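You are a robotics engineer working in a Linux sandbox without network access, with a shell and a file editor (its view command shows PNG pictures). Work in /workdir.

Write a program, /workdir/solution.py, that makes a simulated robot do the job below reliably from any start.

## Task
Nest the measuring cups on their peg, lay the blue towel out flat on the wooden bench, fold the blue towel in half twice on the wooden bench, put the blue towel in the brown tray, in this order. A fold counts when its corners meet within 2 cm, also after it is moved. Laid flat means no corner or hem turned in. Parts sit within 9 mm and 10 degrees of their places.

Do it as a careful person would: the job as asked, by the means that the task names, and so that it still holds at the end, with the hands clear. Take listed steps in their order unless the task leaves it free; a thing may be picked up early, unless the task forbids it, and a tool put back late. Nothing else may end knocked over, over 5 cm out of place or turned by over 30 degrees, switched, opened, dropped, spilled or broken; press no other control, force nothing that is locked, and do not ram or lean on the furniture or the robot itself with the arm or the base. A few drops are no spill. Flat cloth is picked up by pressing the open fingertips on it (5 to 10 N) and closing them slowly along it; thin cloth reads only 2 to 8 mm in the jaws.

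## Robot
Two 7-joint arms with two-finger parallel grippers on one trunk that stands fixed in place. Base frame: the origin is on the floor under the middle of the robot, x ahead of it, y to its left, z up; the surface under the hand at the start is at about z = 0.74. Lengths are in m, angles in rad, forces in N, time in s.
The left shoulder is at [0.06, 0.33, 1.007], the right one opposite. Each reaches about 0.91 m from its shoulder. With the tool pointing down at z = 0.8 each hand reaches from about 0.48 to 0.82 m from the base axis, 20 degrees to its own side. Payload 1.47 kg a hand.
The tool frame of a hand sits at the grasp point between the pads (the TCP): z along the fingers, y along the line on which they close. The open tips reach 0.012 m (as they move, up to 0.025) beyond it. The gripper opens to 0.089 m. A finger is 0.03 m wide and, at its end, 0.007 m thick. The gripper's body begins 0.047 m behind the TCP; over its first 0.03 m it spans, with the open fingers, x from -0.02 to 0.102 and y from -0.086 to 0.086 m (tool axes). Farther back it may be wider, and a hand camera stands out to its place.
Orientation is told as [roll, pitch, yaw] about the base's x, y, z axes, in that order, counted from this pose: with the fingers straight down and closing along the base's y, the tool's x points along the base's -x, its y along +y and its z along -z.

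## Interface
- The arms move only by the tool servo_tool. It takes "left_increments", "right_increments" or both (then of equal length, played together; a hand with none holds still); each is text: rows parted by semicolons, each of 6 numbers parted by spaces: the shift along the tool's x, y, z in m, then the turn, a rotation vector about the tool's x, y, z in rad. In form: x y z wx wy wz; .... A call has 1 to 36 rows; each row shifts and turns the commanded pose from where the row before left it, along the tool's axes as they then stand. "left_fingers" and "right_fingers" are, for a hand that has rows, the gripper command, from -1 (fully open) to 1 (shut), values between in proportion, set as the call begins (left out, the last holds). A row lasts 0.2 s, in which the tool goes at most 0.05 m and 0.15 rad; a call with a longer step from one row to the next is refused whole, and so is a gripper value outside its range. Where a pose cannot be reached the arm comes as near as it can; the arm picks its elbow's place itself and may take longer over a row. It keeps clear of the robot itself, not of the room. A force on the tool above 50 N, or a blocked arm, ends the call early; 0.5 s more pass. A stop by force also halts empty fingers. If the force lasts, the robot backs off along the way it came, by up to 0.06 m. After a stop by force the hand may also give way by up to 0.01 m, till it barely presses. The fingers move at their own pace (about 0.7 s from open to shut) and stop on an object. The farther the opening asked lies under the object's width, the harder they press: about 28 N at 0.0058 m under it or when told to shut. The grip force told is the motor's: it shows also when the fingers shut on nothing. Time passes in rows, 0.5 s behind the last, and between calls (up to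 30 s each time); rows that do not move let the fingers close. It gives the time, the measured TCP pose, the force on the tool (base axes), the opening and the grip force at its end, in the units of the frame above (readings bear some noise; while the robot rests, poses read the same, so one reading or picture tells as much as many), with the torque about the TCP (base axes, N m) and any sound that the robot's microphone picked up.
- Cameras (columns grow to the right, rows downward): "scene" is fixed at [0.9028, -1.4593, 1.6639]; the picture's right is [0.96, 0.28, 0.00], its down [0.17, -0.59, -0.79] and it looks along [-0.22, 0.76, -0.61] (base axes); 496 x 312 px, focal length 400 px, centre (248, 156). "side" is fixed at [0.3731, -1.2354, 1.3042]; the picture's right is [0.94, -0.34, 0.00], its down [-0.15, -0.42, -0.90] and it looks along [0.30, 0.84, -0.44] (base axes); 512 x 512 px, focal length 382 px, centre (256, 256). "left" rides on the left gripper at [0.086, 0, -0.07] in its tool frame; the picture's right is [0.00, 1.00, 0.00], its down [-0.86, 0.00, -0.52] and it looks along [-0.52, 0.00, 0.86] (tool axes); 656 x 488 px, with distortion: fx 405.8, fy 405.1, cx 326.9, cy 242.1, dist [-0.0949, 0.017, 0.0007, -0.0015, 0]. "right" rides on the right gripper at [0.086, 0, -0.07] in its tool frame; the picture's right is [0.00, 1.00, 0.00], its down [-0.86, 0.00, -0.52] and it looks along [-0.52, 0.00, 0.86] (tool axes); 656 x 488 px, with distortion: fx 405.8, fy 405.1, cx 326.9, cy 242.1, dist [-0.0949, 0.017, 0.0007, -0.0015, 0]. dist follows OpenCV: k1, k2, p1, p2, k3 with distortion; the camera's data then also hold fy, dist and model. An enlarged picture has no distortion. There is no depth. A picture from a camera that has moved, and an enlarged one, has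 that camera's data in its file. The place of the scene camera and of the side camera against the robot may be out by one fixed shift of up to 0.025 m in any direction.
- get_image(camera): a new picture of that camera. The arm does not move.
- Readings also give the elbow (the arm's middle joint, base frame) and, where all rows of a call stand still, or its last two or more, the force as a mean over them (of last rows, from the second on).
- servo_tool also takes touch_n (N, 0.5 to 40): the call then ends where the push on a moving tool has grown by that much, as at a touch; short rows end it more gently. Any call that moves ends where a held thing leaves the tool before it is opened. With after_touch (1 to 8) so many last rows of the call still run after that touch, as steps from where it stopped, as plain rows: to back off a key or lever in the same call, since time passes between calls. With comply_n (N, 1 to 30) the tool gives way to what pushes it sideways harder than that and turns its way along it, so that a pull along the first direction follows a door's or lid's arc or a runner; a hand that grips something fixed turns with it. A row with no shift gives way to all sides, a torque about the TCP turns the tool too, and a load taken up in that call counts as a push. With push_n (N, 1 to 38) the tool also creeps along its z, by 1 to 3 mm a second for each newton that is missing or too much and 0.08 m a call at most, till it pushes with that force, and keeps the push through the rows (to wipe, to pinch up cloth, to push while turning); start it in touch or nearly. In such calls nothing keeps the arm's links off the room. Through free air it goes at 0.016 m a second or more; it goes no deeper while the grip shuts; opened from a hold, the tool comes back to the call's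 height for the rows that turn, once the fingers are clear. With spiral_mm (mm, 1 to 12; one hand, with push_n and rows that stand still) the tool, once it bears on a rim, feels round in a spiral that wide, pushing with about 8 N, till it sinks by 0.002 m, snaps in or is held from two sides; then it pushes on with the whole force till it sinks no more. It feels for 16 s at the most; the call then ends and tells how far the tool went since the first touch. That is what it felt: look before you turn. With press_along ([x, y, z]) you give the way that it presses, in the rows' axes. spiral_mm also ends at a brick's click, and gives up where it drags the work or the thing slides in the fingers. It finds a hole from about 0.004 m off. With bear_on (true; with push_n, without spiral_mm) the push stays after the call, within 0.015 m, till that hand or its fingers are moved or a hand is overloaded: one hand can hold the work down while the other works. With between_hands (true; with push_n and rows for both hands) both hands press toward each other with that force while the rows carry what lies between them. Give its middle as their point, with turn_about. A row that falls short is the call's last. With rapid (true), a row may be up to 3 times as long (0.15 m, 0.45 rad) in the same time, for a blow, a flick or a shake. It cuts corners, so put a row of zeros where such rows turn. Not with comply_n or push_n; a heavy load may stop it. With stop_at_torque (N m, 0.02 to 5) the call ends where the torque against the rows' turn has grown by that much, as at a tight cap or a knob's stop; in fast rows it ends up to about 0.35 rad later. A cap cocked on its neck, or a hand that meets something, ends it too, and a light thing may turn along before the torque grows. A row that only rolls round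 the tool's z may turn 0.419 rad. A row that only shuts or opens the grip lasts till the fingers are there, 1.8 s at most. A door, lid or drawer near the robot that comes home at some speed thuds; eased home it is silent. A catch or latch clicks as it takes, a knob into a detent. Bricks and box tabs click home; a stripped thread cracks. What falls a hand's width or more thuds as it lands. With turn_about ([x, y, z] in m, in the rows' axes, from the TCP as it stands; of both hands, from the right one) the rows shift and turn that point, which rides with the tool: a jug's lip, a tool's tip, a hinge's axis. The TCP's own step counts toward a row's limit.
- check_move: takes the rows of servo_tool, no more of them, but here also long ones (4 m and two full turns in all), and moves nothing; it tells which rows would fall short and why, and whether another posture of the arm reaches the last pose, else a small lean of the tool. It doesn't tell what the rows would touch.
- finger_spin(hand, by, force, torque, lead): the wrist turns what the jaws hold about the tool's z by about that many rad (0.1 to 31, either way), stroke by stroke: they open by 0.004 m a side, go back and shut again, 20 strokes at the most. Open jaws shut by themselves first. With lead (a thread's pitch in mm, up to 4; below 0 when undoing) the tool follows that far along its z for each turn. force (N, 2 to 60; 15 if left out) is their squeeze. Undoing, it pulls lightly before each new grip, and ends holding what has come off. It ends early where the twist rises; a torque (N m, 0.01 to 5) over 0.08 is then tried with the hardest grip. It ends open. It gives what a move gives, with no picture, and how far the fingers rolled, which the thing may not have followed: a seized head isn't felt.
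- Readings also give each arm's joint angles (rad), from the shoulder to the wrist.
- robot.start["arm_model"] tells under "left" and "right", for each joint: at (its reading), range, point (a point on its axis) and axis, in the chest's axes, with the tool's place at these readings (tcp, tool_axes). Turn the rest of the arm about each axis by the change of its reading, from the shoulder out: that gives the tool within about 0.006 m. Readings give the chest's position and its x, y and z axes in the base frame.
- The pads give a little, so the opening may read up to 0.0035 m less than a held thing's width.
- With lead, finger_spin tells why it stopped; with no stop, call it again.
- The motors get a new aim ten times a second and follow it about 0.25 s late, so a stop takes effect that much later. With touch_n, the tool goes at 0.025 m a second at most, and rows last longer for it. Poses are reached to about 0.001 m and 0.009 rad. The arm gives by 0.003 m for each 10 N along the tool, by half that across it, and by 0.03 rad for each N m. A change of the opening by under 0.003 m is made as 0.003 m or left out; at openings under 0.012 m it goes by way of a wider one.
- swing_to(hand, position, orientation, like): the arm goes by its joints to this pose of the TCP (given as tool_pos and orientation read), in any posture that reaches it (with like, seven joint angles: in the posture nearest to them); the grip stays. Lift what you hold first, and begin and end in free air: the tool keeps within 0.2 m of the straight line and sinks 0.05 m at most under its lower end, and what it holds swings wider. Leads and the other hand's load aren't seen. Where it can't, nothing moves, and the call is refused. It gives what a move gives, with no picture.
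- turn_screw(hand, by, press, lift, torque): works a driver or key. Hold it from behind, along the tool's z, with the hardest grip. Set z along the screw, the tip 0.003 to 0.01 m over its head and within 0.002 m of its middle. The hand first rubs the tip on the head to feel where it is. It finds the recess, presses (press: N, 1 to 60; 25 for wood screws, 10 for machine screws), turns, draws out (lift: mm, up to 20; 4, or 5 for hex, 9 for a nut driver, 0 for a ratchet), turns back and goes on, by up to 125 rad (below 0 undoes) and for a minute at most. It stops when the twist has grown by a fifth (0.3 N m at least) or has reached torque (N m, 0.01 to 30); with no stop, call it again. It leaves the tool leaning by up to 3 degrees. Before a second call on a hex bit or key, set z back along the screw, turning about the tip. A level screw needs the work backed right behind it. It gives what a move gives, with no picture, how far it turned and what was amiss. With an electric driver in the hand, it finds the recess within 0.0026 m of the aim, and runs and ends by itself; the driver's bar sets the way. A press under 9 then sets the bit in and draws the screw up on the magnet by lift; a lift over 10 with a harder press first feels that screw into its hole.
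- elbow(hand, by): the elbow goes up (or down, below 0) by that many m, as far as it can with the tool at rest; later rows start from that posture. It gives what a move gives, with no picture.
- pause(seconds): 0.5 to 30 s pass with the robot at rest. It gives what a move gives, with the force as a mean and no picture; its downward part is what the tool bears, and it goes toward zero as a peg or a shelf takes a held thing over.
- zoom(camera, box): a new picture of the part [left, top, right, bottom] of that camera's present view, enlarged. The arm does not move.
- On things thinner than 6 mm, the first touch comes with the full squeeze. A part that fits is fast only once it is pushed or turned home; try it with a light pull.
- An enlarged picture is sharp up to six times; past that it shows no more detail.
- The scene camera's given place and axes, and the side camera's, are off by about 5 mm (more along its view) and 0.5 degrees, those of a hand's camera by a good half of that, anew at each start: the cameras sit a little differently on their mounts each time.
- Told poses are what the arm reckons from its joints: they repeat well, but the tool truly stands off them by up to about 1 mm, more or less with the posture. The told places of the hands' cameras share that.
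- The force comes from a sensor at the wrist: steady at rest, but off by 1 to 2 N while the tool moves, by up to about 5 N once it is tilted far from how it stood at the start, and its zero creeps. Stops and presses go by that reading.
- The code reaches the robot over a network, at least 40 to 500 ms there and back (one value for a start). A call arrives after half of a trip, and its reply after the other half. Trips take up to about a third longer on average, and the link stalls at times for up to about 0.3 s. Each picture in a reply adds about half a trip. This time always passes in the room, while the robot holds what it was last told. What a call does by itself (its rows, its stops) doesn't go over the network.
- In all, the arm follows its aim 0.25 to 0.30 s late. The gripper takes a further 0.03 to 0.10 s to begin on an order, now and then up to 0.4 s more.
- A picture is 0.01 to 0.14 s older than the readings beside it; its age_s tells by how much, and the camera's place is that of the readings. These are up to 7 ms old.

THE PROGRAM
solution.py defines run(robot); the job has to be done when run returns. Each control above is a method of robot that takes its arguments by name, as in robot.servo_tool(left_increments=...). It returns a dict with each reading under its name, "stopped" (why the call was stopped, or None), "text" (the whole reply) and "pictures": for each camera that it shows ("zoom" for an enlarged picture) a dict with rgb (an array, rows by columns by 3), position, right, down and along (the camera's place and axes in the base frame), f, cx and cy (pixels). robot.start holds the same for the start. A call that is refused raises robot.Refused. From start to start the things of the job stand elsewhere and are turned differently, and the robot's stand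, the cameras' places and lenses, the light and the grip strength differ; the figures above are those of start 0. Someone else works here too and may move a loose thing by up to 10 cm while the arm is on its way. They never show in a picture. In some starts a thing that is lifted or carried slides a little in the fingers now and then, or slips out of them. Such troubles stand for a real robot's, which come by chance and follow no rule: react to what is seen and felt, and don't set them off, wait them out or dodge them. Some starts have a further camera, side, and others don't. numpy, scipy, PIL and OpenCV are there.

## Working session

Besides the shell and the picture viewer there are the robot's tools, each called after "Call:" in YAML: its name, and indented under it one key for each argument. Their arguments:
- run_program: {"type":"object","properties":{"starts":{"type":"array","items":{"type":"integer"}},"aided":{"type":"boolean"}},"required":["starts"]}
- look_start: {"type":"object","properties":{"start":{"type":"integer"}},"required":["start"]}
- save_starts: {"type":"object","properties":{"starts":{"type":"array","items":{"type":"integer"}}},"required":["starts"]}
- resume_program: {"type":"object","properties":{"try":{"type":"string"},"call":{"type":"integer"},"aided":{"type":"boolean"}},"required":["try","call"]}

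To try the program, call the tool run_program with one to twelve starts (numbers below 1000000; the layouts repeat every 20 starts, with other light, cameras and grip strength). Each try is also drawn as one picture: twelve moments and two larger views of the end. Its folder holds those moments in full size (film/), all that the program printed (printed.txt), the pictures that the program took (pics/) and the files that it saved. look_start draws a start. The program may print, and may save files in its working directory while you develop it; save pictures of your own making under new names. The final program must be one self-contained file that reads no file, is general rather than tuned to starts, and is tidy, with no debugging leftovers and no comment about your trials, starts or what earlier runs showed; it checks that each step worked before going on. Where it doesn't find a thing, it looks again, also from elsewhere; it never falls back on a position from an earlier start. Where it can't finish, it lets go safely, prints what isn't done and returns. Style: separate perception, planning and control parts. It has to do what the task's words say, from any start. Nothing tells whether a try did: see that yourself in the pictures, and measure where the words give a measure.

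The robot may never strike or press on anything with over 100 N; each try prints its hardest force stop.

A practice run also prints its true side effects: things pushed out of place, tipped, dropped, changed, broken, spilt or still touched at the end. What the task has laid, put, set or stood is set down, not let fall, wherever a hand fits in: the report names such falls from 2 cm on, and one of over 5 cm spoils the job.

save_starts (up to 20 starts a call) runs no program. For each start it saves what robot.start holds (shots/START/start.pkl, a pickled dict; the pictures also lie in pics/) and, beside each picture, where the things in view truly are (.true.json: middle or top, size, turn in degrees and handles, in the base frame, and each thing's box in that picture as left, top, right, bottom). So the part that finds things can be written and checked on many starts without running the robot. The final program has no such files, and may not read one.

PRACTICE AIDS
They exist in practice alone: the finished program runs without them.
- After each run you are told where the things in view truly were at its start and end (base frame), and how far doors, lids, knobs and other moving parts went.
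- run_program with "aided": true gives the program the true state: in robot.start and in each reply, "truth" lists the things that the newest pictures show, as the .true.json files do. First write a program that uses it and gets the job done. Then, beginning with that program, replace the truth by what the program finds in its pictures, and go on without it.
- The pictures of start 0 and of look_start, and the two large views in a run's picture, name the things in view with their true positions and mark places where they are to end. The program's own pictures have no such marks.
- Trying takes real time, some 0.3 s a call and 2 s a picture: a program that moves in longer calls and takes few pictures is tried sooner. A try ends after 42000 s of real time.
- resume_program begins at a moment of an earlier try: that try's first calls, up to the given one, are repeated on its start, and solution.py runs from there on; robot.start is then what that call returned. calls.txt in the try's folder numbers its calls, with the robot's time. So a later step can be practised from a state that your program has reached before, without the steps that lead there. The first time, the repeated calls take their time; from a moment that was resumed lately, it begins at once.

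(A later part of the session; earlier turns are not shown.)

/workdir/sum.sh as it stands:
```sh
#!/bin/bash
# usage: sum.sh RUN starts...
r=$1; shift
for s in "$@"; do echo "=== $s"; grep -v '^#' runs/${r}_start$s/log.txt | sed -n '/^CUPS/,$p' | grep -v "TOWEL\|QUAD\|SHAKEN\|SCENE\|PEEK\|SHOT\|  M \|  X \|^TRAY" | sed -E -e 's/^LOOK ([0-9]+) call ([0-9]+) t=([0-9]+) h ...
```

```bash
cd /workdir && sed -i 's/\\|  M \\|/\\|  M \\|  X \\|/' sum.sh; ./sum.sh 042 64 65 67 68 | cut -c1-190
```

```text
=== 64
CUPS True ATTEMPT 0 lane -0.089 width 0.396 [ 0.481 -0.084] 0.07500000000000001
L1 c92 o0.26  blind 1.09 f [1,1] P0.0028/0.0021 S0.155
L2 c113 o0.48  edge -0.26 f [-1,-1] P0.0035/0.0024 S0.261
L3 c134 o0.62  hem -0.97 f [1,1] P0.0007/0.0038
L4 c148 o0.6  edge -0.19 f [-1,-1] P0.0112/0.0032 S0.271
L5 c169 o0.67  edge -0.22 f [-1,-1] P0.0024/0.0053 S0.26
L6 c192 o0.61  edge -0.20 f [-1,-1] P0.0028/0.0032 S0.286
L7 c215 o0.62  edge -0.21 f [-1,-1] P0.0024/0.0084 S0.26
L8 c236 o0.57  edge -0.21 f [-1,-1] P0.0088/0.0105 S0.27
L9 c258 o0.39  edge 0.17 f [-1,-1] P0.0063/0.0053 S0.232
L10 c280 o0.44  blind 0.92 f [1,1] P0.0038/0.0
L11 c294 o0.42  edge -0.16 f [-1,-1] P0.0109/0.0049  trail right
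L12 c315 o0.27  blind 0.82 f [-1,-1] P0.0059/0.0024 S0.202
L13 c336 o0.34  blind 0.69 f [1,1] P0.0035/0.0035 S0.208
L14 c357 o0.48  edge -0.07 f [-1,-1] P0.0024/0.0038 S0.27
L15 c378 o0.52  hem -0.87 f [1,1] P0.0028/0.0028 S0.29  COVER 1.00 False
L16 c398 o0.77  smooth far [([159., 21.]),([145., 15.])]
L17 c408 o0.99  CORNERS [[4,5,7],[-2,3,0],[3,2,8],[15,16,15]] near [0,3] flat False  smooth near [([-3.,-2.]),([-7., 1.])]
L18 c416 o0.99  CORNERS [[3,5,7],[0,3,0],[4,3,8],[7,10,14]] near [0,3] flat True  CURLS [9,16,2,7]  hem -0.95 f [-1,-1] P0.0028/0.0024 S0.296  COVER 1.00 True
L19 c445 o0.73  smooth far [([163., 5.]),([175., 7.])]
L20 c455 o1.0  CORNERS [[0,2,0],[2,5,0],[10,4,0],[2,2,0]] near [1,2] flat True  smooth near [([-9.,-2.]),([-1., 1.])]
L21 c463 o1.0  CORNERS [[-1,3,0],[2,4,0],[9,4,0],[0,3,0]] near [1,2] flat True  CURLS [5,10,2,3]  fold1 P0.0028/0.0028
L22 c495 o0.51 ERR fold1 max4 340 top 0.75 RESULT 1 -> 2 t=1025 blue short [11,10] tray 0.00  FORCED redo ATTEMPT 1 lane -0.089 width 0.396 [ 0.481 -0.084] 0.07500000000000001
L23 c497 o0.51  hem -0.92 f [1,1] P0.0049/0.0032  trail right
L24 c518 o0.32  blind 0.87 f [-1,-1] P0.0066/0.0032 S0.324
L25 c539 o0.34  blind 0.73 f [-1,-1] P0.0028/0.0035 S0.169
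L26 c560 o0.39  edge -0.08 f [1,1] P0.0028/0.0021 S0.331
L27 c581 o0.42  blind 0.61 f [1,1] P0.0032/0.0028 S0.239
L28 c602 o0.44  edge 0.18 f [-1,-1] P0.0028/0.0059  trail left
L29 c623 o0.33  blind 0.76 f [1,1] P0.0032/0.0021 S0.235
L30 c646 o0.6  edge -0.08 f [-1,-1] P0.008/0.0028 S0.335
L31 c669 o0.75  hem -0.83 f [1,1] P0.0028/0.0032 S0.269  COVER 1.00 True
L32 c692 o0.8  smooth far [([130., 14.]),([141., 12.])]
L33 c702 o0.95  CORNERS [[5,25,0],[35,35,0],[4,3,0],[5,4,0]] near [0,3] flat False  hem -0.64 f [-1,-1] P0.0021/0.0028 S0.296  COVER 1.00 True
L34 c723 o0.69  smooth far [([188., -3.]),([186., -0.])]
L35 c731 o1.0  CORNERS [[-5,2,3],[11,8,11],[11,5,12],[1,2,8]] near [1,2] flat True  smooth near [([-4.,-0.]),([-6., 0.])]
L36 c740 o1.0  CORNERS [[-3,2,3],[9,7,10],[8,4,10],[2,3,8]] near [1,2] flat True  CURLS [12,15,5,3]  fold1 P0.0028/0.0028
L37 c772 o0.51 ERR fold1 max4 338 top 0.755 RESULT 1 -> 2 t=1631 blue short [10,14] tray 0.00  fold2  CLOSED 0.0063  CLASP 0.0077  CLASP 0.0046
L38 c963 o0.27 ERR fold2 max4 43 top 0.769 RESULT 2 -> 0 t=2052 blue short [30] tray 0.00 ATTEMPT 2 lane -0.089 width 0.396 [ 0.481 -0.084] 0.07500000000000001
L39 c965 o0.27  edge -0.14 f [-1,-1] P0.0032/0.0063  trail left
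L40 c986 o0.18  none  PINCH {'right': 0.0059} [15.8]  trail right
L41 c1005 o0.2  edge 0.59 f [1,1] P0.0024/0.0038 S0.206
L42 c1027 o0.36  blind 0.90 f [1,1] P0.0028/0.0024 S0.229
L43 c1049 o0.42  edge -0.13 f [1,1] P0.0032/0.0021 S0.306
L44 c1072 o0.61  blind 0.68 f [1,1] P0.0/0.0021
L45 c1086 o0.61  blind 0.68 f [-1,-1] P0.0028/0.0024 S0.286
L46 c1109 o0.79  edge -0.20 f [-1,-1] P0.0018/0.0038 S0.256
L47 c1132 o0.59  edge -0.25 f [1,1] P0.0028/0.0024 S0.263
L48 c1153 o0.65  edge -0.23 f [1,1] P0.0049/0.0024 S0.221
L49 c1174 o0.51  blind 0.60 f [1,1] P0.008/0.0024  trail right
L50 c1195 o0.26  blind 0.80 f [-1,-1] P0.0112/0.0032 S0.322
L51 c1216 o0.49  hem -0.86 f [1,1] P0.0024/0.0028 S0.217  COVER 1.00 False
L52 c1236 o0.6  edge -0.21 f [1,1] P0.0028/0.0024 S0.263
L53 c1258 o0.63  edge -0.20 f [-1,-1] P0.0032/0.0024 S0.203
L54 c1279 o0.53  hem -0.42 f [-1,-1] P0.0028/0.0
L55 c1293 o0.53  edge -0.17 f [-1,-1] P0.0024/0.0056  trail left
L56 c1314 o0.31  edge 0.41 f [-1,-1] P0.0038/0.0105 S0.251
L57 c1337 o0.47  edge -0.11 f [1,1] P0.0112/0.0024 S0.255
L58 c1360 o0.45  hem -0.86 f [1,1] P0.0/0.0028
L59 c1376 o0.45  edge 0.03 f [1,1] P0.0084/0.0049  trail right
L60 c1398 o0.3  blind 0.72 f [1,1] P0.0/0.0028
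L61 c1412 o0.29  blind 0.71 f [-1,-1] P0.0024/0.001
L62 c1435 o0.28  blind 1.38 f [1,1] P0.0035/0.0035 S0.188
L63 c1456 o0.46  edge -0.06 f [-1,-1] P0.0028/0.0024 S0.314
L64 c1481 o0.66  hem -0.94 f [1,1] P0.0024/0.0028 S0.295  COVER 1.00 True
L65 c1502 o0.77  smooth far [([131., 25.]),([151., -1.])]
L66 c1510 o0.98  CORNERS [[2,3,6],[2,2,4],[4,-18,8],[9,14,13]] near [0,3] flat False  smooth near [([-7.,-5.]),([-3., 4.])]
L67 c1518 o0.97  CORNERS [[1,4,4],[2,2,4],[4,-14,7],[6,11,11]] near [0,3] flat False  hem -0.94 f [-1,-1] P0.0021/0.0021 S0.297  COVER 1.00 True
L68 c1537 o0.78  smooth far [([152., 7.]),([138., 17.])]
L69 c1545 o0.96  CORNERS [[0,-3,5],[3,6,2],[12,-12,13],[1,9,0]] near [1,2] flat False  smooth near [([-2., 8.]),([-8.,-9.])]
L70 c1554 o0.98  CORNERS [[0,-3,5],[2,4,0],[11,-18,10],[2,6,0]] near [1,2] flat False  hem -0.94 f [1,1] P0.0032/0.0028 S0.285  COVER 1.00 True
L71 c1573 o0.79  smooth far [([141., -6.]),([131., 7.])]
L72 c1581 o0.97  CORNERS [[-2,-2,5],[3,5,1],[14,-14,14],[-2,9,0]] near [1,2] flat False  smooth near [([-3., 8.]),([-7.,-8.])]
L73 c1589 o0.97  CORNERS [[0,-3,5],[4,4,0],[11,-19,12],[-1,8,0]] near [1,2] flat False  edge -0.26 f [1,1] P0.0024/0.0021 S0.248
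L74 c1610 o0.64  hem -0.93 f [1,1] P0.0021/0.0024 S0.296  COVER 1.00 True
L75 c1631 o0.79  smooth far [([138., 19.]),([130., -4.])]
L76 c1641 o0.98  CORNERS [[3,5,3],[-1,6,0],[9,-23,12],[5,5,0]] near [0,3] flat False  smooth near [([-3.,-4.]),([-7., 3.])]
L77 c1650 o0.97  CORNERS [[1,4,2],[-1,6,0],[8,-21,11],[4,6,0]] near [0,3] flat False  hem -0.95 f [-1,-1] P0.0028/0.0024 S0.285  COVER 1.00 True
L78 c1671 o0.75  smooth far [([160., 13.]),([168., 25.])] END ('lay the towel flat','fold the towel in half','fold it in half again','put the towel in the tray') t=3588 

=== 65
CUPS True ATTEMPT 0 lane -0.089 width 0.452 [ 0.481 -0.069] 0.0
L1 c104 o0.29  blind 0.96 f [1,1] P0.0026/0.0026 S0.191
L2 c127 o0.6  hem -0.37 f [-1,-1] lean [(0.07),(0.0)] P0.0019/0.0029 S0.295  COVER 1.00 False
L3 c148 o0.72  smooth far [([164., 4.]),([170., 1.])]
L4 c156 o0.99  CORNERS [[2,1,0],[32,39,0],[-2,0,0],[3,1,0]] near [0,3] flat False  hem -0.78 f [-1,-1] P0.0029/0.0029 S0.295  COVER 1.00 True
L5 c175 o0.74  smooth far [([171., 5.]),([172., 8.])]
L6 c183 o1.0  CORNERS [[0,2,0],[12,13,21],[2,1,0],[2,1,0]] near [1,2] flat True  smooth near [([-4.,-1.]),([-6., 1.])]
L7 c193 o1.0  CORNERS [[0,3,0],[9,10,20],[0,2,0],[1,0,0]] near [1,2] flat True  CURLS [21,1,2,3]  hem -0.94 f [1,1] P0.0019/0.0
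L8 c215 o0.97  CORNERS [[1,1,0],[4,6,17],[6,6,0],[2,6,0]] near [1,2] flat False  hem -0.44 f [-1,-1] P0.0029/0.0026 S0.296  COVER 1.00 True
L9 c234 o0.77  smooth far [([152., -4.]),([151., -4.])]
L10 c242 o1.0  CORNERS [[0,2,0],[19,24,0],[1,0,0],[0,3,0]] near [0,3] flat False  smooth near [([-6.,-1.]),([-4., 1.])]
L11 c250 o1.0  CORNERS [[0,1,0],[18,25,0],[2,1,0],[0,3,0]] near [0,3] flat False  edge -0.24 f [-1,-1] P0.0026/0.0026 S0.258
L12 c271 o0.68  hem -0.42 f [-1,-1] P0.0029/0.0029 S0.295  COVER 1.00 True
L13 c290 o0.76  smooth far [([151., 1.]),([160., -1.])]
L14 c299 o1.0  CORNERS [[2,0,0],[10,10,20],[1,3,2],[2,2,0]] near [0,3] flat True  smooth near [([-5., 0.]),([-5.,-0.])]
L15 c307 o1.0  CORNERS [[0,1,0],[10,10,20],[2,3,2],[2,1,0]] near [0,3] flat True  CURLS [3,1,4,20]  hem -0.93 f [-1,-1] P0.0019/0.0026 S0.298  COVER 0.98 True
L16 c338 o0.84  smooth far [([109.,-21.]),([115.,-35.])]
L17 c346 o0.85  CORNERS [[3,-7,0],[55,24,4],[70,25,5],[2,3,0]] near [1,2] flat False  hem -0.93 f [1,1] P0.0019/0.0016 S0.296  COVER 1.00 True
L18 c365 o0.82  smooth far [([134., 14.]),([131., 13.])]
L19 c373 o1.0  CORNERS [[0,-2,0],[1,3,0],[2,1,0],[31,44,0]] near [1,2] flat False  edge -0.25 f [1,1] P0.0026/0.0029 S0.258
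L20 c394 o0.64  hem -0.97 f [1,1] P0.0016/0.0026 S0.295  COVER 1.00 True
L21 c413 o0.73  smooth far [([142., 8.]),([140.,-28.])]
L22 c421 o0.91  CORNERS [[1,-2,1],[1,3,0],[-2,30,0],[40,19,0]] near [1,2] flat False  hem -0.87 f [-1,-1] P0.0029/0.0029 S0.277  COVER 1.00 True
L23 c440 o0.67  smooth far [([163., 25.]),([165., -7.])]
L24 c448 o0.92  CORNERS [[0,1,0],[2,0,7],[-4,30,1],[33,27,20]] near [0,3] flat False  hem -0.88 f [1,1] P0.0035/0.0026 S0.293  COVER 1.00 True
L25 c467 o0.73  smooth far [([133., 17.]),([132.,-14.])]
L26 c475 o0.92  CORNERS [[1,4,0],[0,4,7],[-1,34,3],[11,35,2]] near [0,3] flat False  edge -0.25 f [1,1] P0.0029/0.0029 S0.264
L27 c496 o0.6  hem -0.96 f [1,1] P0.0026/0.0029 S0.217  COVER 1.00 False
L28 c517 o0.74  smooth far [([150., 7.]),([124., -1.])]
L29 c525 o0.94  CORNERS [[2,3,0],[43,3,5],[-47,26,0],[8,19,17]] near [1,2] flat False  hem -0.94 f [-1,-1] P0.0029/0.0029 S0.297  COVER 1.00 True
L30 c544 o0.77  smooth far [([151., -4.]),([151., -5.])]
L31 c552 o1.0  CORNERS [[1,3,1],[2,2,0],[1,1,0],[0,1,0]] near [0,3] flat True  smooth near [([-4.,-2.]),([-6., 2.])]
L32 c560 o1.0  CORNERS [[-1,3,1],[3,4,0],[0,0,0],[-1,1,0]] near [0,3] flat True  CURLS [3,2,5,1]  fold1 P0.0029/0.0029
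L33 c588 o0.51 ERR fold1 max4 341 top 0.75 RESULT 1 -> 2 t=1343 white short [3,5] tray 0.00  fold2  CLOSED 0.0038  CLASP 0.0045
L34 c775 o0.26 ERR fold2 max4 17 top 0.76 RESULT 2 -> 3 t=1790 white short [10] tray 0.00  FORCED redo ATTEMPT 1 lane -0.089 width 0.452 [ 0.481 -0.069] 0.0
L35 c777 o0.26  edge -0.17 f [-1,-1] P0.0038/0.0067  trail left
L36 c798 o0.16  none  PINCH {'right': 0.0013} [8.4]  trail right
L37 c816 o0.19  none  PINCH {'right': 0.0051} [27.9]  trail right
L38 c834 o0.23  blind 0.92 f [1,1] lean [(0.07),(0.0)] P0.0026/0.0032 S0.138
L39 c856 o0.4  hem -0.35 f [-1,-1] P0.0032/0.0026 S0.296  COVER 1.00 False
L40 c876 o0.77  smooth far [([155., -7.]),([146., -8.])]
L41 c886 o1.0  CORNERS [[3,1,7],[0,2,0],[2,2,0],[19,21,0]] near [1,2] flat False  smooth near [([-3., 0.]),([-7., 1.])]
L42 c894 o1.0  CORNERS [[4,1,7],[1,2,0],[1,1,0],[19,21,0]] near [1,2] flat False  hem -0.84 f [-1,-1] P0.0026/0.0
L43 c908 o0.92  CORNERS [[3,2,3],[3,3,0],[2,0,0],[22,19,0]] near [1,2] flat False  hem -0.45 f [1,1] P0.0026/0.0026 S0.296  COVER 1.00 True
L44 c927 o0.79  smooth far [([140., -3.]),([142., -6.])]
L45 c935 o1.0  CORNERS [[2,-1,2],[-1,4,0],[4,3,0],[18,21,0]] near [1,2] flat False  smooth near [([-5.,-1.]),([-5., 1.])]
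L46 c943 o1.0  CORNERS [[3,-2,2],[-1,5,0],[3,3,0],[18,21,0]] near [1,2] flat False  hem -0.78 f [1,1] lean [(0.0),(0.15)] P0.0026/0.0
L47 c957 o0.96  CORNERS [[4,0,2],[-7,10,0],[8,-11,9],[18,24,0]] near [1,2] flat False  hem -0.41 f [1,1] P0.0029/0.0029 S0.295  COVER 1.00 True
L48 c976 o0.77  smooth far [([150., 0.]),([147., 3.])]
L49 c984 o1.0  CORNERS [[0,0,3],[1,3,0],[7,2,0],[16,20,0]] near [1,2] flat False  smooth near [([-2.,-0.]),([-8., 0.])]
L50 c992 o1.0  CORNERS [[2,0,3],[0,1,0],[7,2,0],[14,21,0]] near [1,2] flat False  edge -0.24 f [1,1] P0.0029/0.0026 S0.254
L51 c1013 o0.64  hem -0.94 f [1,1] P0.0029/0.0
L52 c1027 o0.64  hem -0.41 f [1,1] P0.0032/0.0035 S0.243  COVER 1.00 True
L53 c1046 o0.68  smooth far [([136., 14.]),([127.,-25.])]
L54 c1054 o0.85  CORNERS [[2,51,0],[3,22,0],[2,3,0],[19,21,0]] near [1,2] flat False  hem -0.83 f [-1,-1] P0.0026/0.0019 S0.251  COVER 0.98 True
L55 c1073 o0.63  hem -0.43 f [-1,-1] P0.0029/0.0029 S0.225  COVER 1.00 False
L56 c1093 o0.62  smooth far [([178., -7.]),([159.,-23.])]
L57 c1101 o0.91  CORNERS [[4,11,0],[-113,31,0],[116,2,0],[19,19,0]] near [1,2] flat False  hem -0.86 f [1,1] P0.0026/0.0029 S0.295  COVER 1.00 True
L58 c1120 o0.81  smooth far [([139., -5.]),([138., -1.])]
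L59 c1128 o1.0  CORNERS [[-1,1,0],[2,3,0],[4,3,0],[17,19,0]] near [1,2] flat False  smooth near [([-4.,-1.]),([-6., 2.])]
L60 c1136 o1.0  CORNERS [[0,1,0],[1,1,0],[4,3,0],[17,20,0]] near [1,2] flat False  edge -0.23 f [-1,-1] P0.0029/0.0026 S0.262
L61 c1157 o0.67  hem -0.43 f [-1,-1] P0.0026/0.0026 S0.296  COVER 1.00 True
L62 c1176 o0.76  smooth far [([150., 7.]),([153., 7.])]
L63 c1185 o1.0  CORNERS [[4,3,0],[7,10,12],[2,3,0],[7,30,9]] near [1,2] flat False  hem -0.43 f [1,1] P0.0026/0.0019 S0.296  COVER 1.00 True
L64 c1204 o0.8  smooth far [([140., 7.]),([142., 9.])]
L65 c1212 o1.0  CORNERS [[1,3,0],[5,7,9],[3,4,3],[12,12,20]] near [1,2] flat True  smooth near [([-5.,-2.]),([-5., 2.])]
L66 c1221 o1.0  CORNERS [[1,3,0],[4,7,9],[1,3,2],[13,12,21]] near [1,2] flat True  CURLS [11,4,3,23]  hem -0.94 f [1,1] P0.0026/0.0
L67 c1243 o0.98  CORNERS [[1,3,0],[14,9,8],[1,8,3],[15,13,21]] near [1,2] flat False  CURLS [20,9,3,24]  hem -0.38 f [-1,-1] P0.0029/0.0029 S0.295  COVER 1.00 True
L68 c1272 o0.77  smooth far [([146., 3.]),([150., 3.])]
L69 c1280 o1.0  CORNERS [[2,-1,0],[2,4,0],[1,3,0],[2,4,0]] near [0,3] flat True  smooth near [([-7.,-1.]),([-3., 1.])]
L70 c1289 o1.0  CORNERS [[1,-1,0],[1,4,0],[1,3,0],[1,4,0]] near [0,3] flat True  CURLS [1,4,4,5]  fold1 P0.0029/0.0029
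L71 c1317 o0.51 ERR fold1 max4 336 top 0.755 RESULT 1 -> 2 t=3089 white short [2,6] tray 0.00  fold2  CLOSED 0.0038  CLASP 0.0051
L72 c1347 o0.26 ERR fold2 max4 10 top 0.755 RESULT 2 -> 3 t=3149 white short [4] tray 0.00  carry [ 0.528 -0.076] [0.994 0.107]  SCOOP 0.0045
L73 c1368 o0.26 ERR tray max4 7 top 0.764 RESULT 3 -> 4 t=3191 white short [4] tray 1.00 END () t=3195 

=== 67
CUPS True ATTEMPT 0 lane -0.117 width 0.476 [ 0.481 -0.082] 0.0
L1 c92 o0.24  blind 0.97 f [-1,-1] P0.004/0.0112 S0.337
L2 c113 o0.42  edge -0.23 f [1,1] P0.004/0.0028 S0.27
L3 c134 o0.52  hem -0.93 f [1,1] P0.0/0.0028
L4 c148 o0.49  hem -0.39 f [1,1] P0.0032/0.0028 S0.267  COVER 1.00 False
L5 c168 o0.78  smooth far [([140., 1.]),([147., -5.])]
L6 c176 o1.0  CORNERS [[0,3,0],[3,0,3],[0,2,0],[1,4,7]] near [0,3] flat True  smooth near [([-7.,-0.]),([-3., 0.])]
L7 c184 o1.0  CORNERS [[1,2,0],[2,2,3],[1,2,0],[-1,1,6]] near [0,3] flat True  CURLS [3,4,1,6]  fold1 P0.0028/0.0028
L8 c214 o0.51 ERR fold1 max4 342 top 0.748 RESULT 1 -> 2 t=400 white short [5,6] tray 0.00  fold2  CLOSED 0.004  CLASP 0.0044
L9 c401 o0.27 ERR fold2 max4 27 top 0.758 RESULT 2 -> 0 t=802 white short [24] tray 0.00 ATTEMPT 1 lane -0.117 width 0.476 [ 0.481 -0.082] 0.0
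L10 c403 o0.27  edge -0.17 f [1,1] P0.0048/0.0032  trail right
L11 c424 o0.38  blind 0.70 f [-1,-1] P0.004/0.0028 S0.308
L12 c445 o0.46  blind 0.81 f [1,1] P0.0028/0.0032 S0.286
L13 c466 o0.49  hem -0.94 f [1,1] P0.0024/0.0044 S0.281
L14 c487 o0.35  blind 1.03 f [-1,-1] P0.0024/0.0036  trail left
L15 c508 o0.28  blind 0.70 f [1,1] P0.004/0.0044 S0.248
L16 c529 o0.38  edge -0.09 f [-1,-1] P0.0032/0.0088 S0.218
L17 c550 o0.48  edge 0.25 f [1,1] P0.002/0.0028 S0.272
L18 c572 o0.76  edge -0.19 f [1,1] P0.0024/0.0028 S0.27
L19 c593 o0.62  hem -0.81 f [1,1] P0.0024/0.0028 S0.294  COVER 1.00 True
L20 c614 o0.78  smooth far [([144., -6.]),([151., -7.])]
L21 c622 o1.0  CORNERS [[1,6,4],[5,3,0],[2,1,0],[6,10,10]] near [0,3] flat True  smooth near [([-6.,-0.]),([-4., 0.])]
L22 c633 o1.0  CORNERS [[-1,5,3],[5,1,0],[2,1,0],[2,7,6]] near [0,3] flat True  CURLS [9,8,3,6]  fold1 P0.0028/0.0028
L23 c661 o0.51 ERR fold1 max4 339 top 0.75 RESULT 1 -> 2 t=1360 white short [7,6] tray 0.00  fold2  CLOSED 0.0044  CLASP 0.0044
L24 c691 o0.26 ERR fold2 max4 20 top 0.763 RESULT 2 -> 0 t=1418 white short [21] tray 0.00 ATTEMPT 2 lane -0.117 width 0.476 [ 0.481 -0.082] 0.0
L25 c693 o0.26  edge -0.20 f [1,1] P0.004/0.0028  trail right
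L26 c714 o0.48  blind 0.80 f [-1,-1] P0.004/0.0028 S0.222
L27 c737 o0.53  edge -0.20 f [1,1] P0.0028/0.0024 S0.284
L28 c758 o0.71  edge -0.22 f [1,1] P0.0036/0.0032 S0.258
L29 c779 o0.53  edge -0.20 f [1,1] P0.0028/0.0028 S0.269
L30 c800 o0.52  edge -0.22 f [1,1] P0.0084/0.0032  trail right
L31 c821 o0.24  blind 0.93 f [-1,-1] P0.004/0.006 S0.253
L32 c842 o0.37  edge 0.30 f [1,1] P0.0024/0.0036 S0.335
L33 c863 o0.48  edge -0.16 f [-1,-1] P0.004/0.0028 S0.166
L34 c885 o0.34 

=== 68
CUPS True ATTEMPT 0 lane -0.071 width 0.498 [ 0.529 -0.031] 0.0
L1 c96 o0.3  blind 0.86 f [-1,-1] P0.0025/0.0035 S0.334
L2 c118 o0.42  blind 0.73 f [-1,-1] P0.01/0.004 S0.267
L3 c139 o0.36  edge 0.26 f [1,1] P0.0032/0.002 S0.335
L4 c160 o0.54  hem -0.43 f [-1,-1] P0.0032/0.0025 S0.237  COVER 1.00 False
L5 c182 o0.63  smooth far [([189., 32.]),([206., 38.])]
L6 c190 o0.99  CORNERS [[0,2,0],[6,11,-33],[10,6,0],[30,9,0]] near [1,2] flat False  edge -0.22 f [-1,-1] P0.0025/0.0027 S0.26
L7 c211 o0.64  hem -0.91 f [1,1] P0.0025/0.0025 S0.295  COVER 1.00 True
L8 c230 o0.75  smooth far [([153., 9.]),([151., 10.])]
L9 c238 o1.0  CORNERS [[4,2,0],[4,7,11],[1,4,0],[21,19,0]] near [1,2] flat False  smooth near [([-6.,-1.]),([-4., 0.])]
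L10 c246 o1.0  CORNERS [[3,3,0],[1,5,8],[1,3,0],[21,20,0]] near [1,2] flat False  hem -0.93 f [1,1] P0.002/0.002 S0.295  COVER 1.00 True
L11 c267 o0.79  smooth far [([148., 16.]),([144., 14.])]
L12 c278 o1.0  CORNERS [[7,-22,0],[2,11,8],[0,4,0],[22,19,0]] near [1,2] flat False  smooth near [([-1.,-4.]),([-9., 3.])]
L13 c288 o1.0  CORNERS [[6,-20,0],[1,12,8],[-3,3,0],[21,19,0]] near [1,2] flat False  edge -0.24 f [1,1] P0.0025/0.0025 S0.256
L14 c310 o0.67  hem -0.92 f [1,1] P0.0027/0.0025 S0.296  COVER 1.00 True
L15 c330 o0.72  smooth far [([165., 1.]),([162., -1.])]
L16 c340 o1.0  CORNERS [[0,2,0],[6,1,8],[2,2,0],[29,38,4]] near [1,2] flat False  hem -0.76 f [-1,-1] P0.0027/0.0027 S0.296  COVER 1.00 True
L17 c359 o0.73  smooth far [([174., -3.]),([168., -3.])]
L18 c367 o1.0  CORNERS [[0,3,5],[3,1,0],[0,3,0],[17,17,18]] near [0,3] flat False  smooth near [([-4.,-1.]),([-6., 2.])]
L19 c376 o1.0  CORNERS [[0,4,5],[3,2,0],[1,2,0],[14,14,20]] near [0,3] flat True  CURLS [5,20,4,4]  hem -0.89 f [1,1] P0.0/0.0025
L20 c398 o0.95  CORNERS [[-4,4,7],[4,4,0],[3,3,0],[27,22,15]] near [0,3] flat False  hem -0.79 f [1,1] P0.0027/0.0032 S0.295  COVER 1.00 True
L21 c417 o0.69  smooth far [([187., -1.]),([181., 5.])]
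L22 c425 o1.0  CORNERS [[4,3,3],[3,1,0],[0,2,0],[18,19,18]] near [0,3] flat False  smooth near [([-2.,-0.]),([-8., 0.])]
L23 c434 o1.0  CORNERS [[3,3,3],[3,1,0],[2,2,0],[12,14,21]] near [0,3] flat True  CURLS [6,19,3,4]  edge -0.24 f [-1,-1] P0.0025/0.0025 S0.262
L24 c463 o0.69  hem -0.36 f [-1,-1] P0.0025/0.0027 S0.296  COVER 1.00 True
L25 c482 o0.72  smooth far [([163., 5.]),([167., 6.])]
L26 c490 o1.0  CORNERS [[0,2,0],[5,1,6],[1,2,0],[2,0,0]] near [0,3] flat True  smooth near [([-7.,-1.]),([-3., 0.])]
L27 c498 o1.0  CORNERS [[0,3,0],[3,3,7],[1,1,0],[3,-1,0]] near [0,3] flat True  CURLS [2,3,2,8]  fold1 P0.0027/0.0027
L28 c528 o0.53 ERR fold1 max4 341 top 0.749 RESULT 1 -> 2 t=1054 white short [5,4] tray 0.00  fold2  CLOSED 0.0045  CLASP 0.0047
L29 c713 o0.26 ERR fold2 max4 21 top 0.759 RESULT 2 -> 0 t=1455 white short [24] tray 0.00 ATTEMPT 1 lane -0.071 width 0.498 [ 0.529 -0.031] 0.0
L30 c715 o0.26  edge -0.15 f [1,1] P0.0045/0.0027  trail right
L31 c736 o0.49  edge 0.19 f [1,1] P0.002/0.0027 S0.217
L32 c758 o0.51  hem -0.86 f [1,1] P0.002/0.0025 S0.29  COVER 1.00 False
L33 c778 o0.74  smooth far [([160., -9.]),([165.,-11.])]
L34 c792 o1.0  CORNERS [[0,0,0],[3,4,9],[2,3,0],[16,24,0]] near [1,2] flat False  smooth near [([-6.,-0.]),([-4., 1.])]
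L35 c800 o1.0  CORNERS [[3,0,0],[2,5,8],[1,2,0],[16,23,0]] near [1,2] flat False  hem -0.85 f [-1,-1] P0.0/0.0025
L36 c814 o0.94  CORNERS [[2,12,0],[2,7,7],[3,0,0],[7,29,0]] near [1,2] flat False  hem -0.80 f [-1,-1] P0.0/0.0027
L37 c829 o0.96  CORNERS [[8,5,0],[3,6,8],[3,0,0],[17,32,0]] near [1,2] flat False  hem -0.43 f [1,1] P0.0025/0.0025 S0.296  COVER 1.00 True
L38 c848 o0.74  smooth far [([163., 15.]),([165., 14.])]
L39 c856 o1.0  CORNERS [[1,0,0],[4,5,8],[3,4,0],[19,19,0]] near [1,2] flat False  smooth near [([-5.,-2.]),([-5., 1.])]
L40 c866 o1.0  CORNERS [[2,1,0],[3,5,6],[1,3,0],[20,20,0]] near [1,2] flat False  hem -0.93 f [1,1] P0.0025/0.0027 S0.295  COVER 1.00 True
L41 c885 o0.72  smooth far [([168., 4.]),([168., 6.])]
L42 c893 o1.0  CORNERS [[0,1,0],[2,4,7],[4,3,0],[18,20,0]] near [1,2] flat False  smooth near [([-7.,-1.]),([-3., 1.])]
L43 c901 o1.0  CORNERS [[1,1,0],[2,4,6],[3,3,0],[18,20,0]] near [1,2] flat False  edge -0.24 f [1,1] P0.0025/0.0027 S0.256
L44 c922 o0.68  hem -0.85 f [1,1] P0.0035/0.0025 S0.294  COVER 1.00 True
L45 c941 o0.77  smooth far [([146., -1.]),([145., 1.])]
L46 c950 o1.0  CORNERS [[-1,-1,0],[7,5,11],[6,4,0],[17,19,0]] near [1,2] flat False  smooth near [([-7.,-0.]),([-3., 0.])]
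L47 c958 o1.0  CORNERS [[0,0,0],[5,1,5],[5,2,0],[15,21,0]] near [1,2] flat False  hem -0.86 f [-1,-1] P0.0/0.0027
L48 c972 o0.98  CORNERS [[5,3,0],[3,1,6],[6,3,0],[17,19,0]] near [1,2] flat False  hem -0.42 f [1,1] P0.0025/0.0025 S0.297  COVER 1.00 True
L49 c991 o0.75  smooth far [([161., 14.]),([160., 16.])]
L50 c999 o1.0  CORNERS [[0,4,0],[4,6,7],[4,4,0],[18,18,0]] near [1,2] flat False  smooth near [([-6.,-2.]),([-4., 1.])]
L51 c1008 o1.0  CORNERS [[1,3,0],[1,4,7],[2,3,0],[18,18,0]] near [1,2] flat False  hem -0.92 f [1,1] P0.002/0.0025 S0.296  COVER 1.00 True
L52 c1027 o0.75  smooth far [([165., 15.]),([164., 18.])]
L53 c1035 o1.0  CORNERS [[2,1,0],[2,6,8],[1,2,0],[19,17,0]] near [1,2] flat False  smooth near [([-6.,-2.]),([-4., 1.])]
L54 c1045 o1.0  CORNERS [[3,2,0],[0,5,7],[-1,1,0],[21,17,0]] near [1,2] flat False  edge -0.25 f [-1,-1] P0.0025/0.0027 S0.259
L55 c1066 o0.7  hem -0.92 f [1,1] P0.0025/0.0027 S0.296  COVER 1.00 True
L56 c1085 o0.76  smooth far [([151., 10.]),([155., 11.])]
L57 c1094 o1.0  CORNERS [[2,2,0],[2,5,7],[1,4,0],[20,19,0]] near [1,2] flat False  smooth near [([-7.,-2.]),([-2., 1.])]
L58 c1103 o1.0  CORNERS [[2,2,0],[1,3,7],[0,3,0],[19,19,0]] near [1,2] flat False  hem -0.83 f [-1,-1] P0.002/0.0025 S0.295  COVER 0.96 True
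L59 c1126 o0.82  smooth far [([139.,-33.]),([129.,-20.])]
L60 c1136 o1.0  CORNERS [[1,4,4],[4,3,0],[1,2,0],[10,10,15]] near [0,3] flat True  smooth near [([-4.,-2.]),([-6., 4.])]
L61 c1144 o1.0  CORNERS [[1,4,4],[5,1,0],[3,2,0],[6,7,12]] near [0,3] flat True  CURLS [5,10,5,4]  fold1 P0.0027/0.0025
L62 c1172 o0.53 ERR fold1 max4 339 top 0.756 RESULT 1 -> 2 t=2416 white short [4,7] tray 0.00  fold2  CLOSED 0.004  CLASP 0.0045
L63 c1202 o0.26 ERR fold2 max4 17 top 0.758 RESULT 2 -> 3 t=2474 white short [10] tray 0.00  carry [ 0.575 -0.039] [0.994 0.113]  SCOOP 0.0055
L64 c1222 o0.26 ERR tray max4 14 top 0.762 RESULT 3 -> 4 t=2509 white short [7] tray 1.00 END () t=2512 
```

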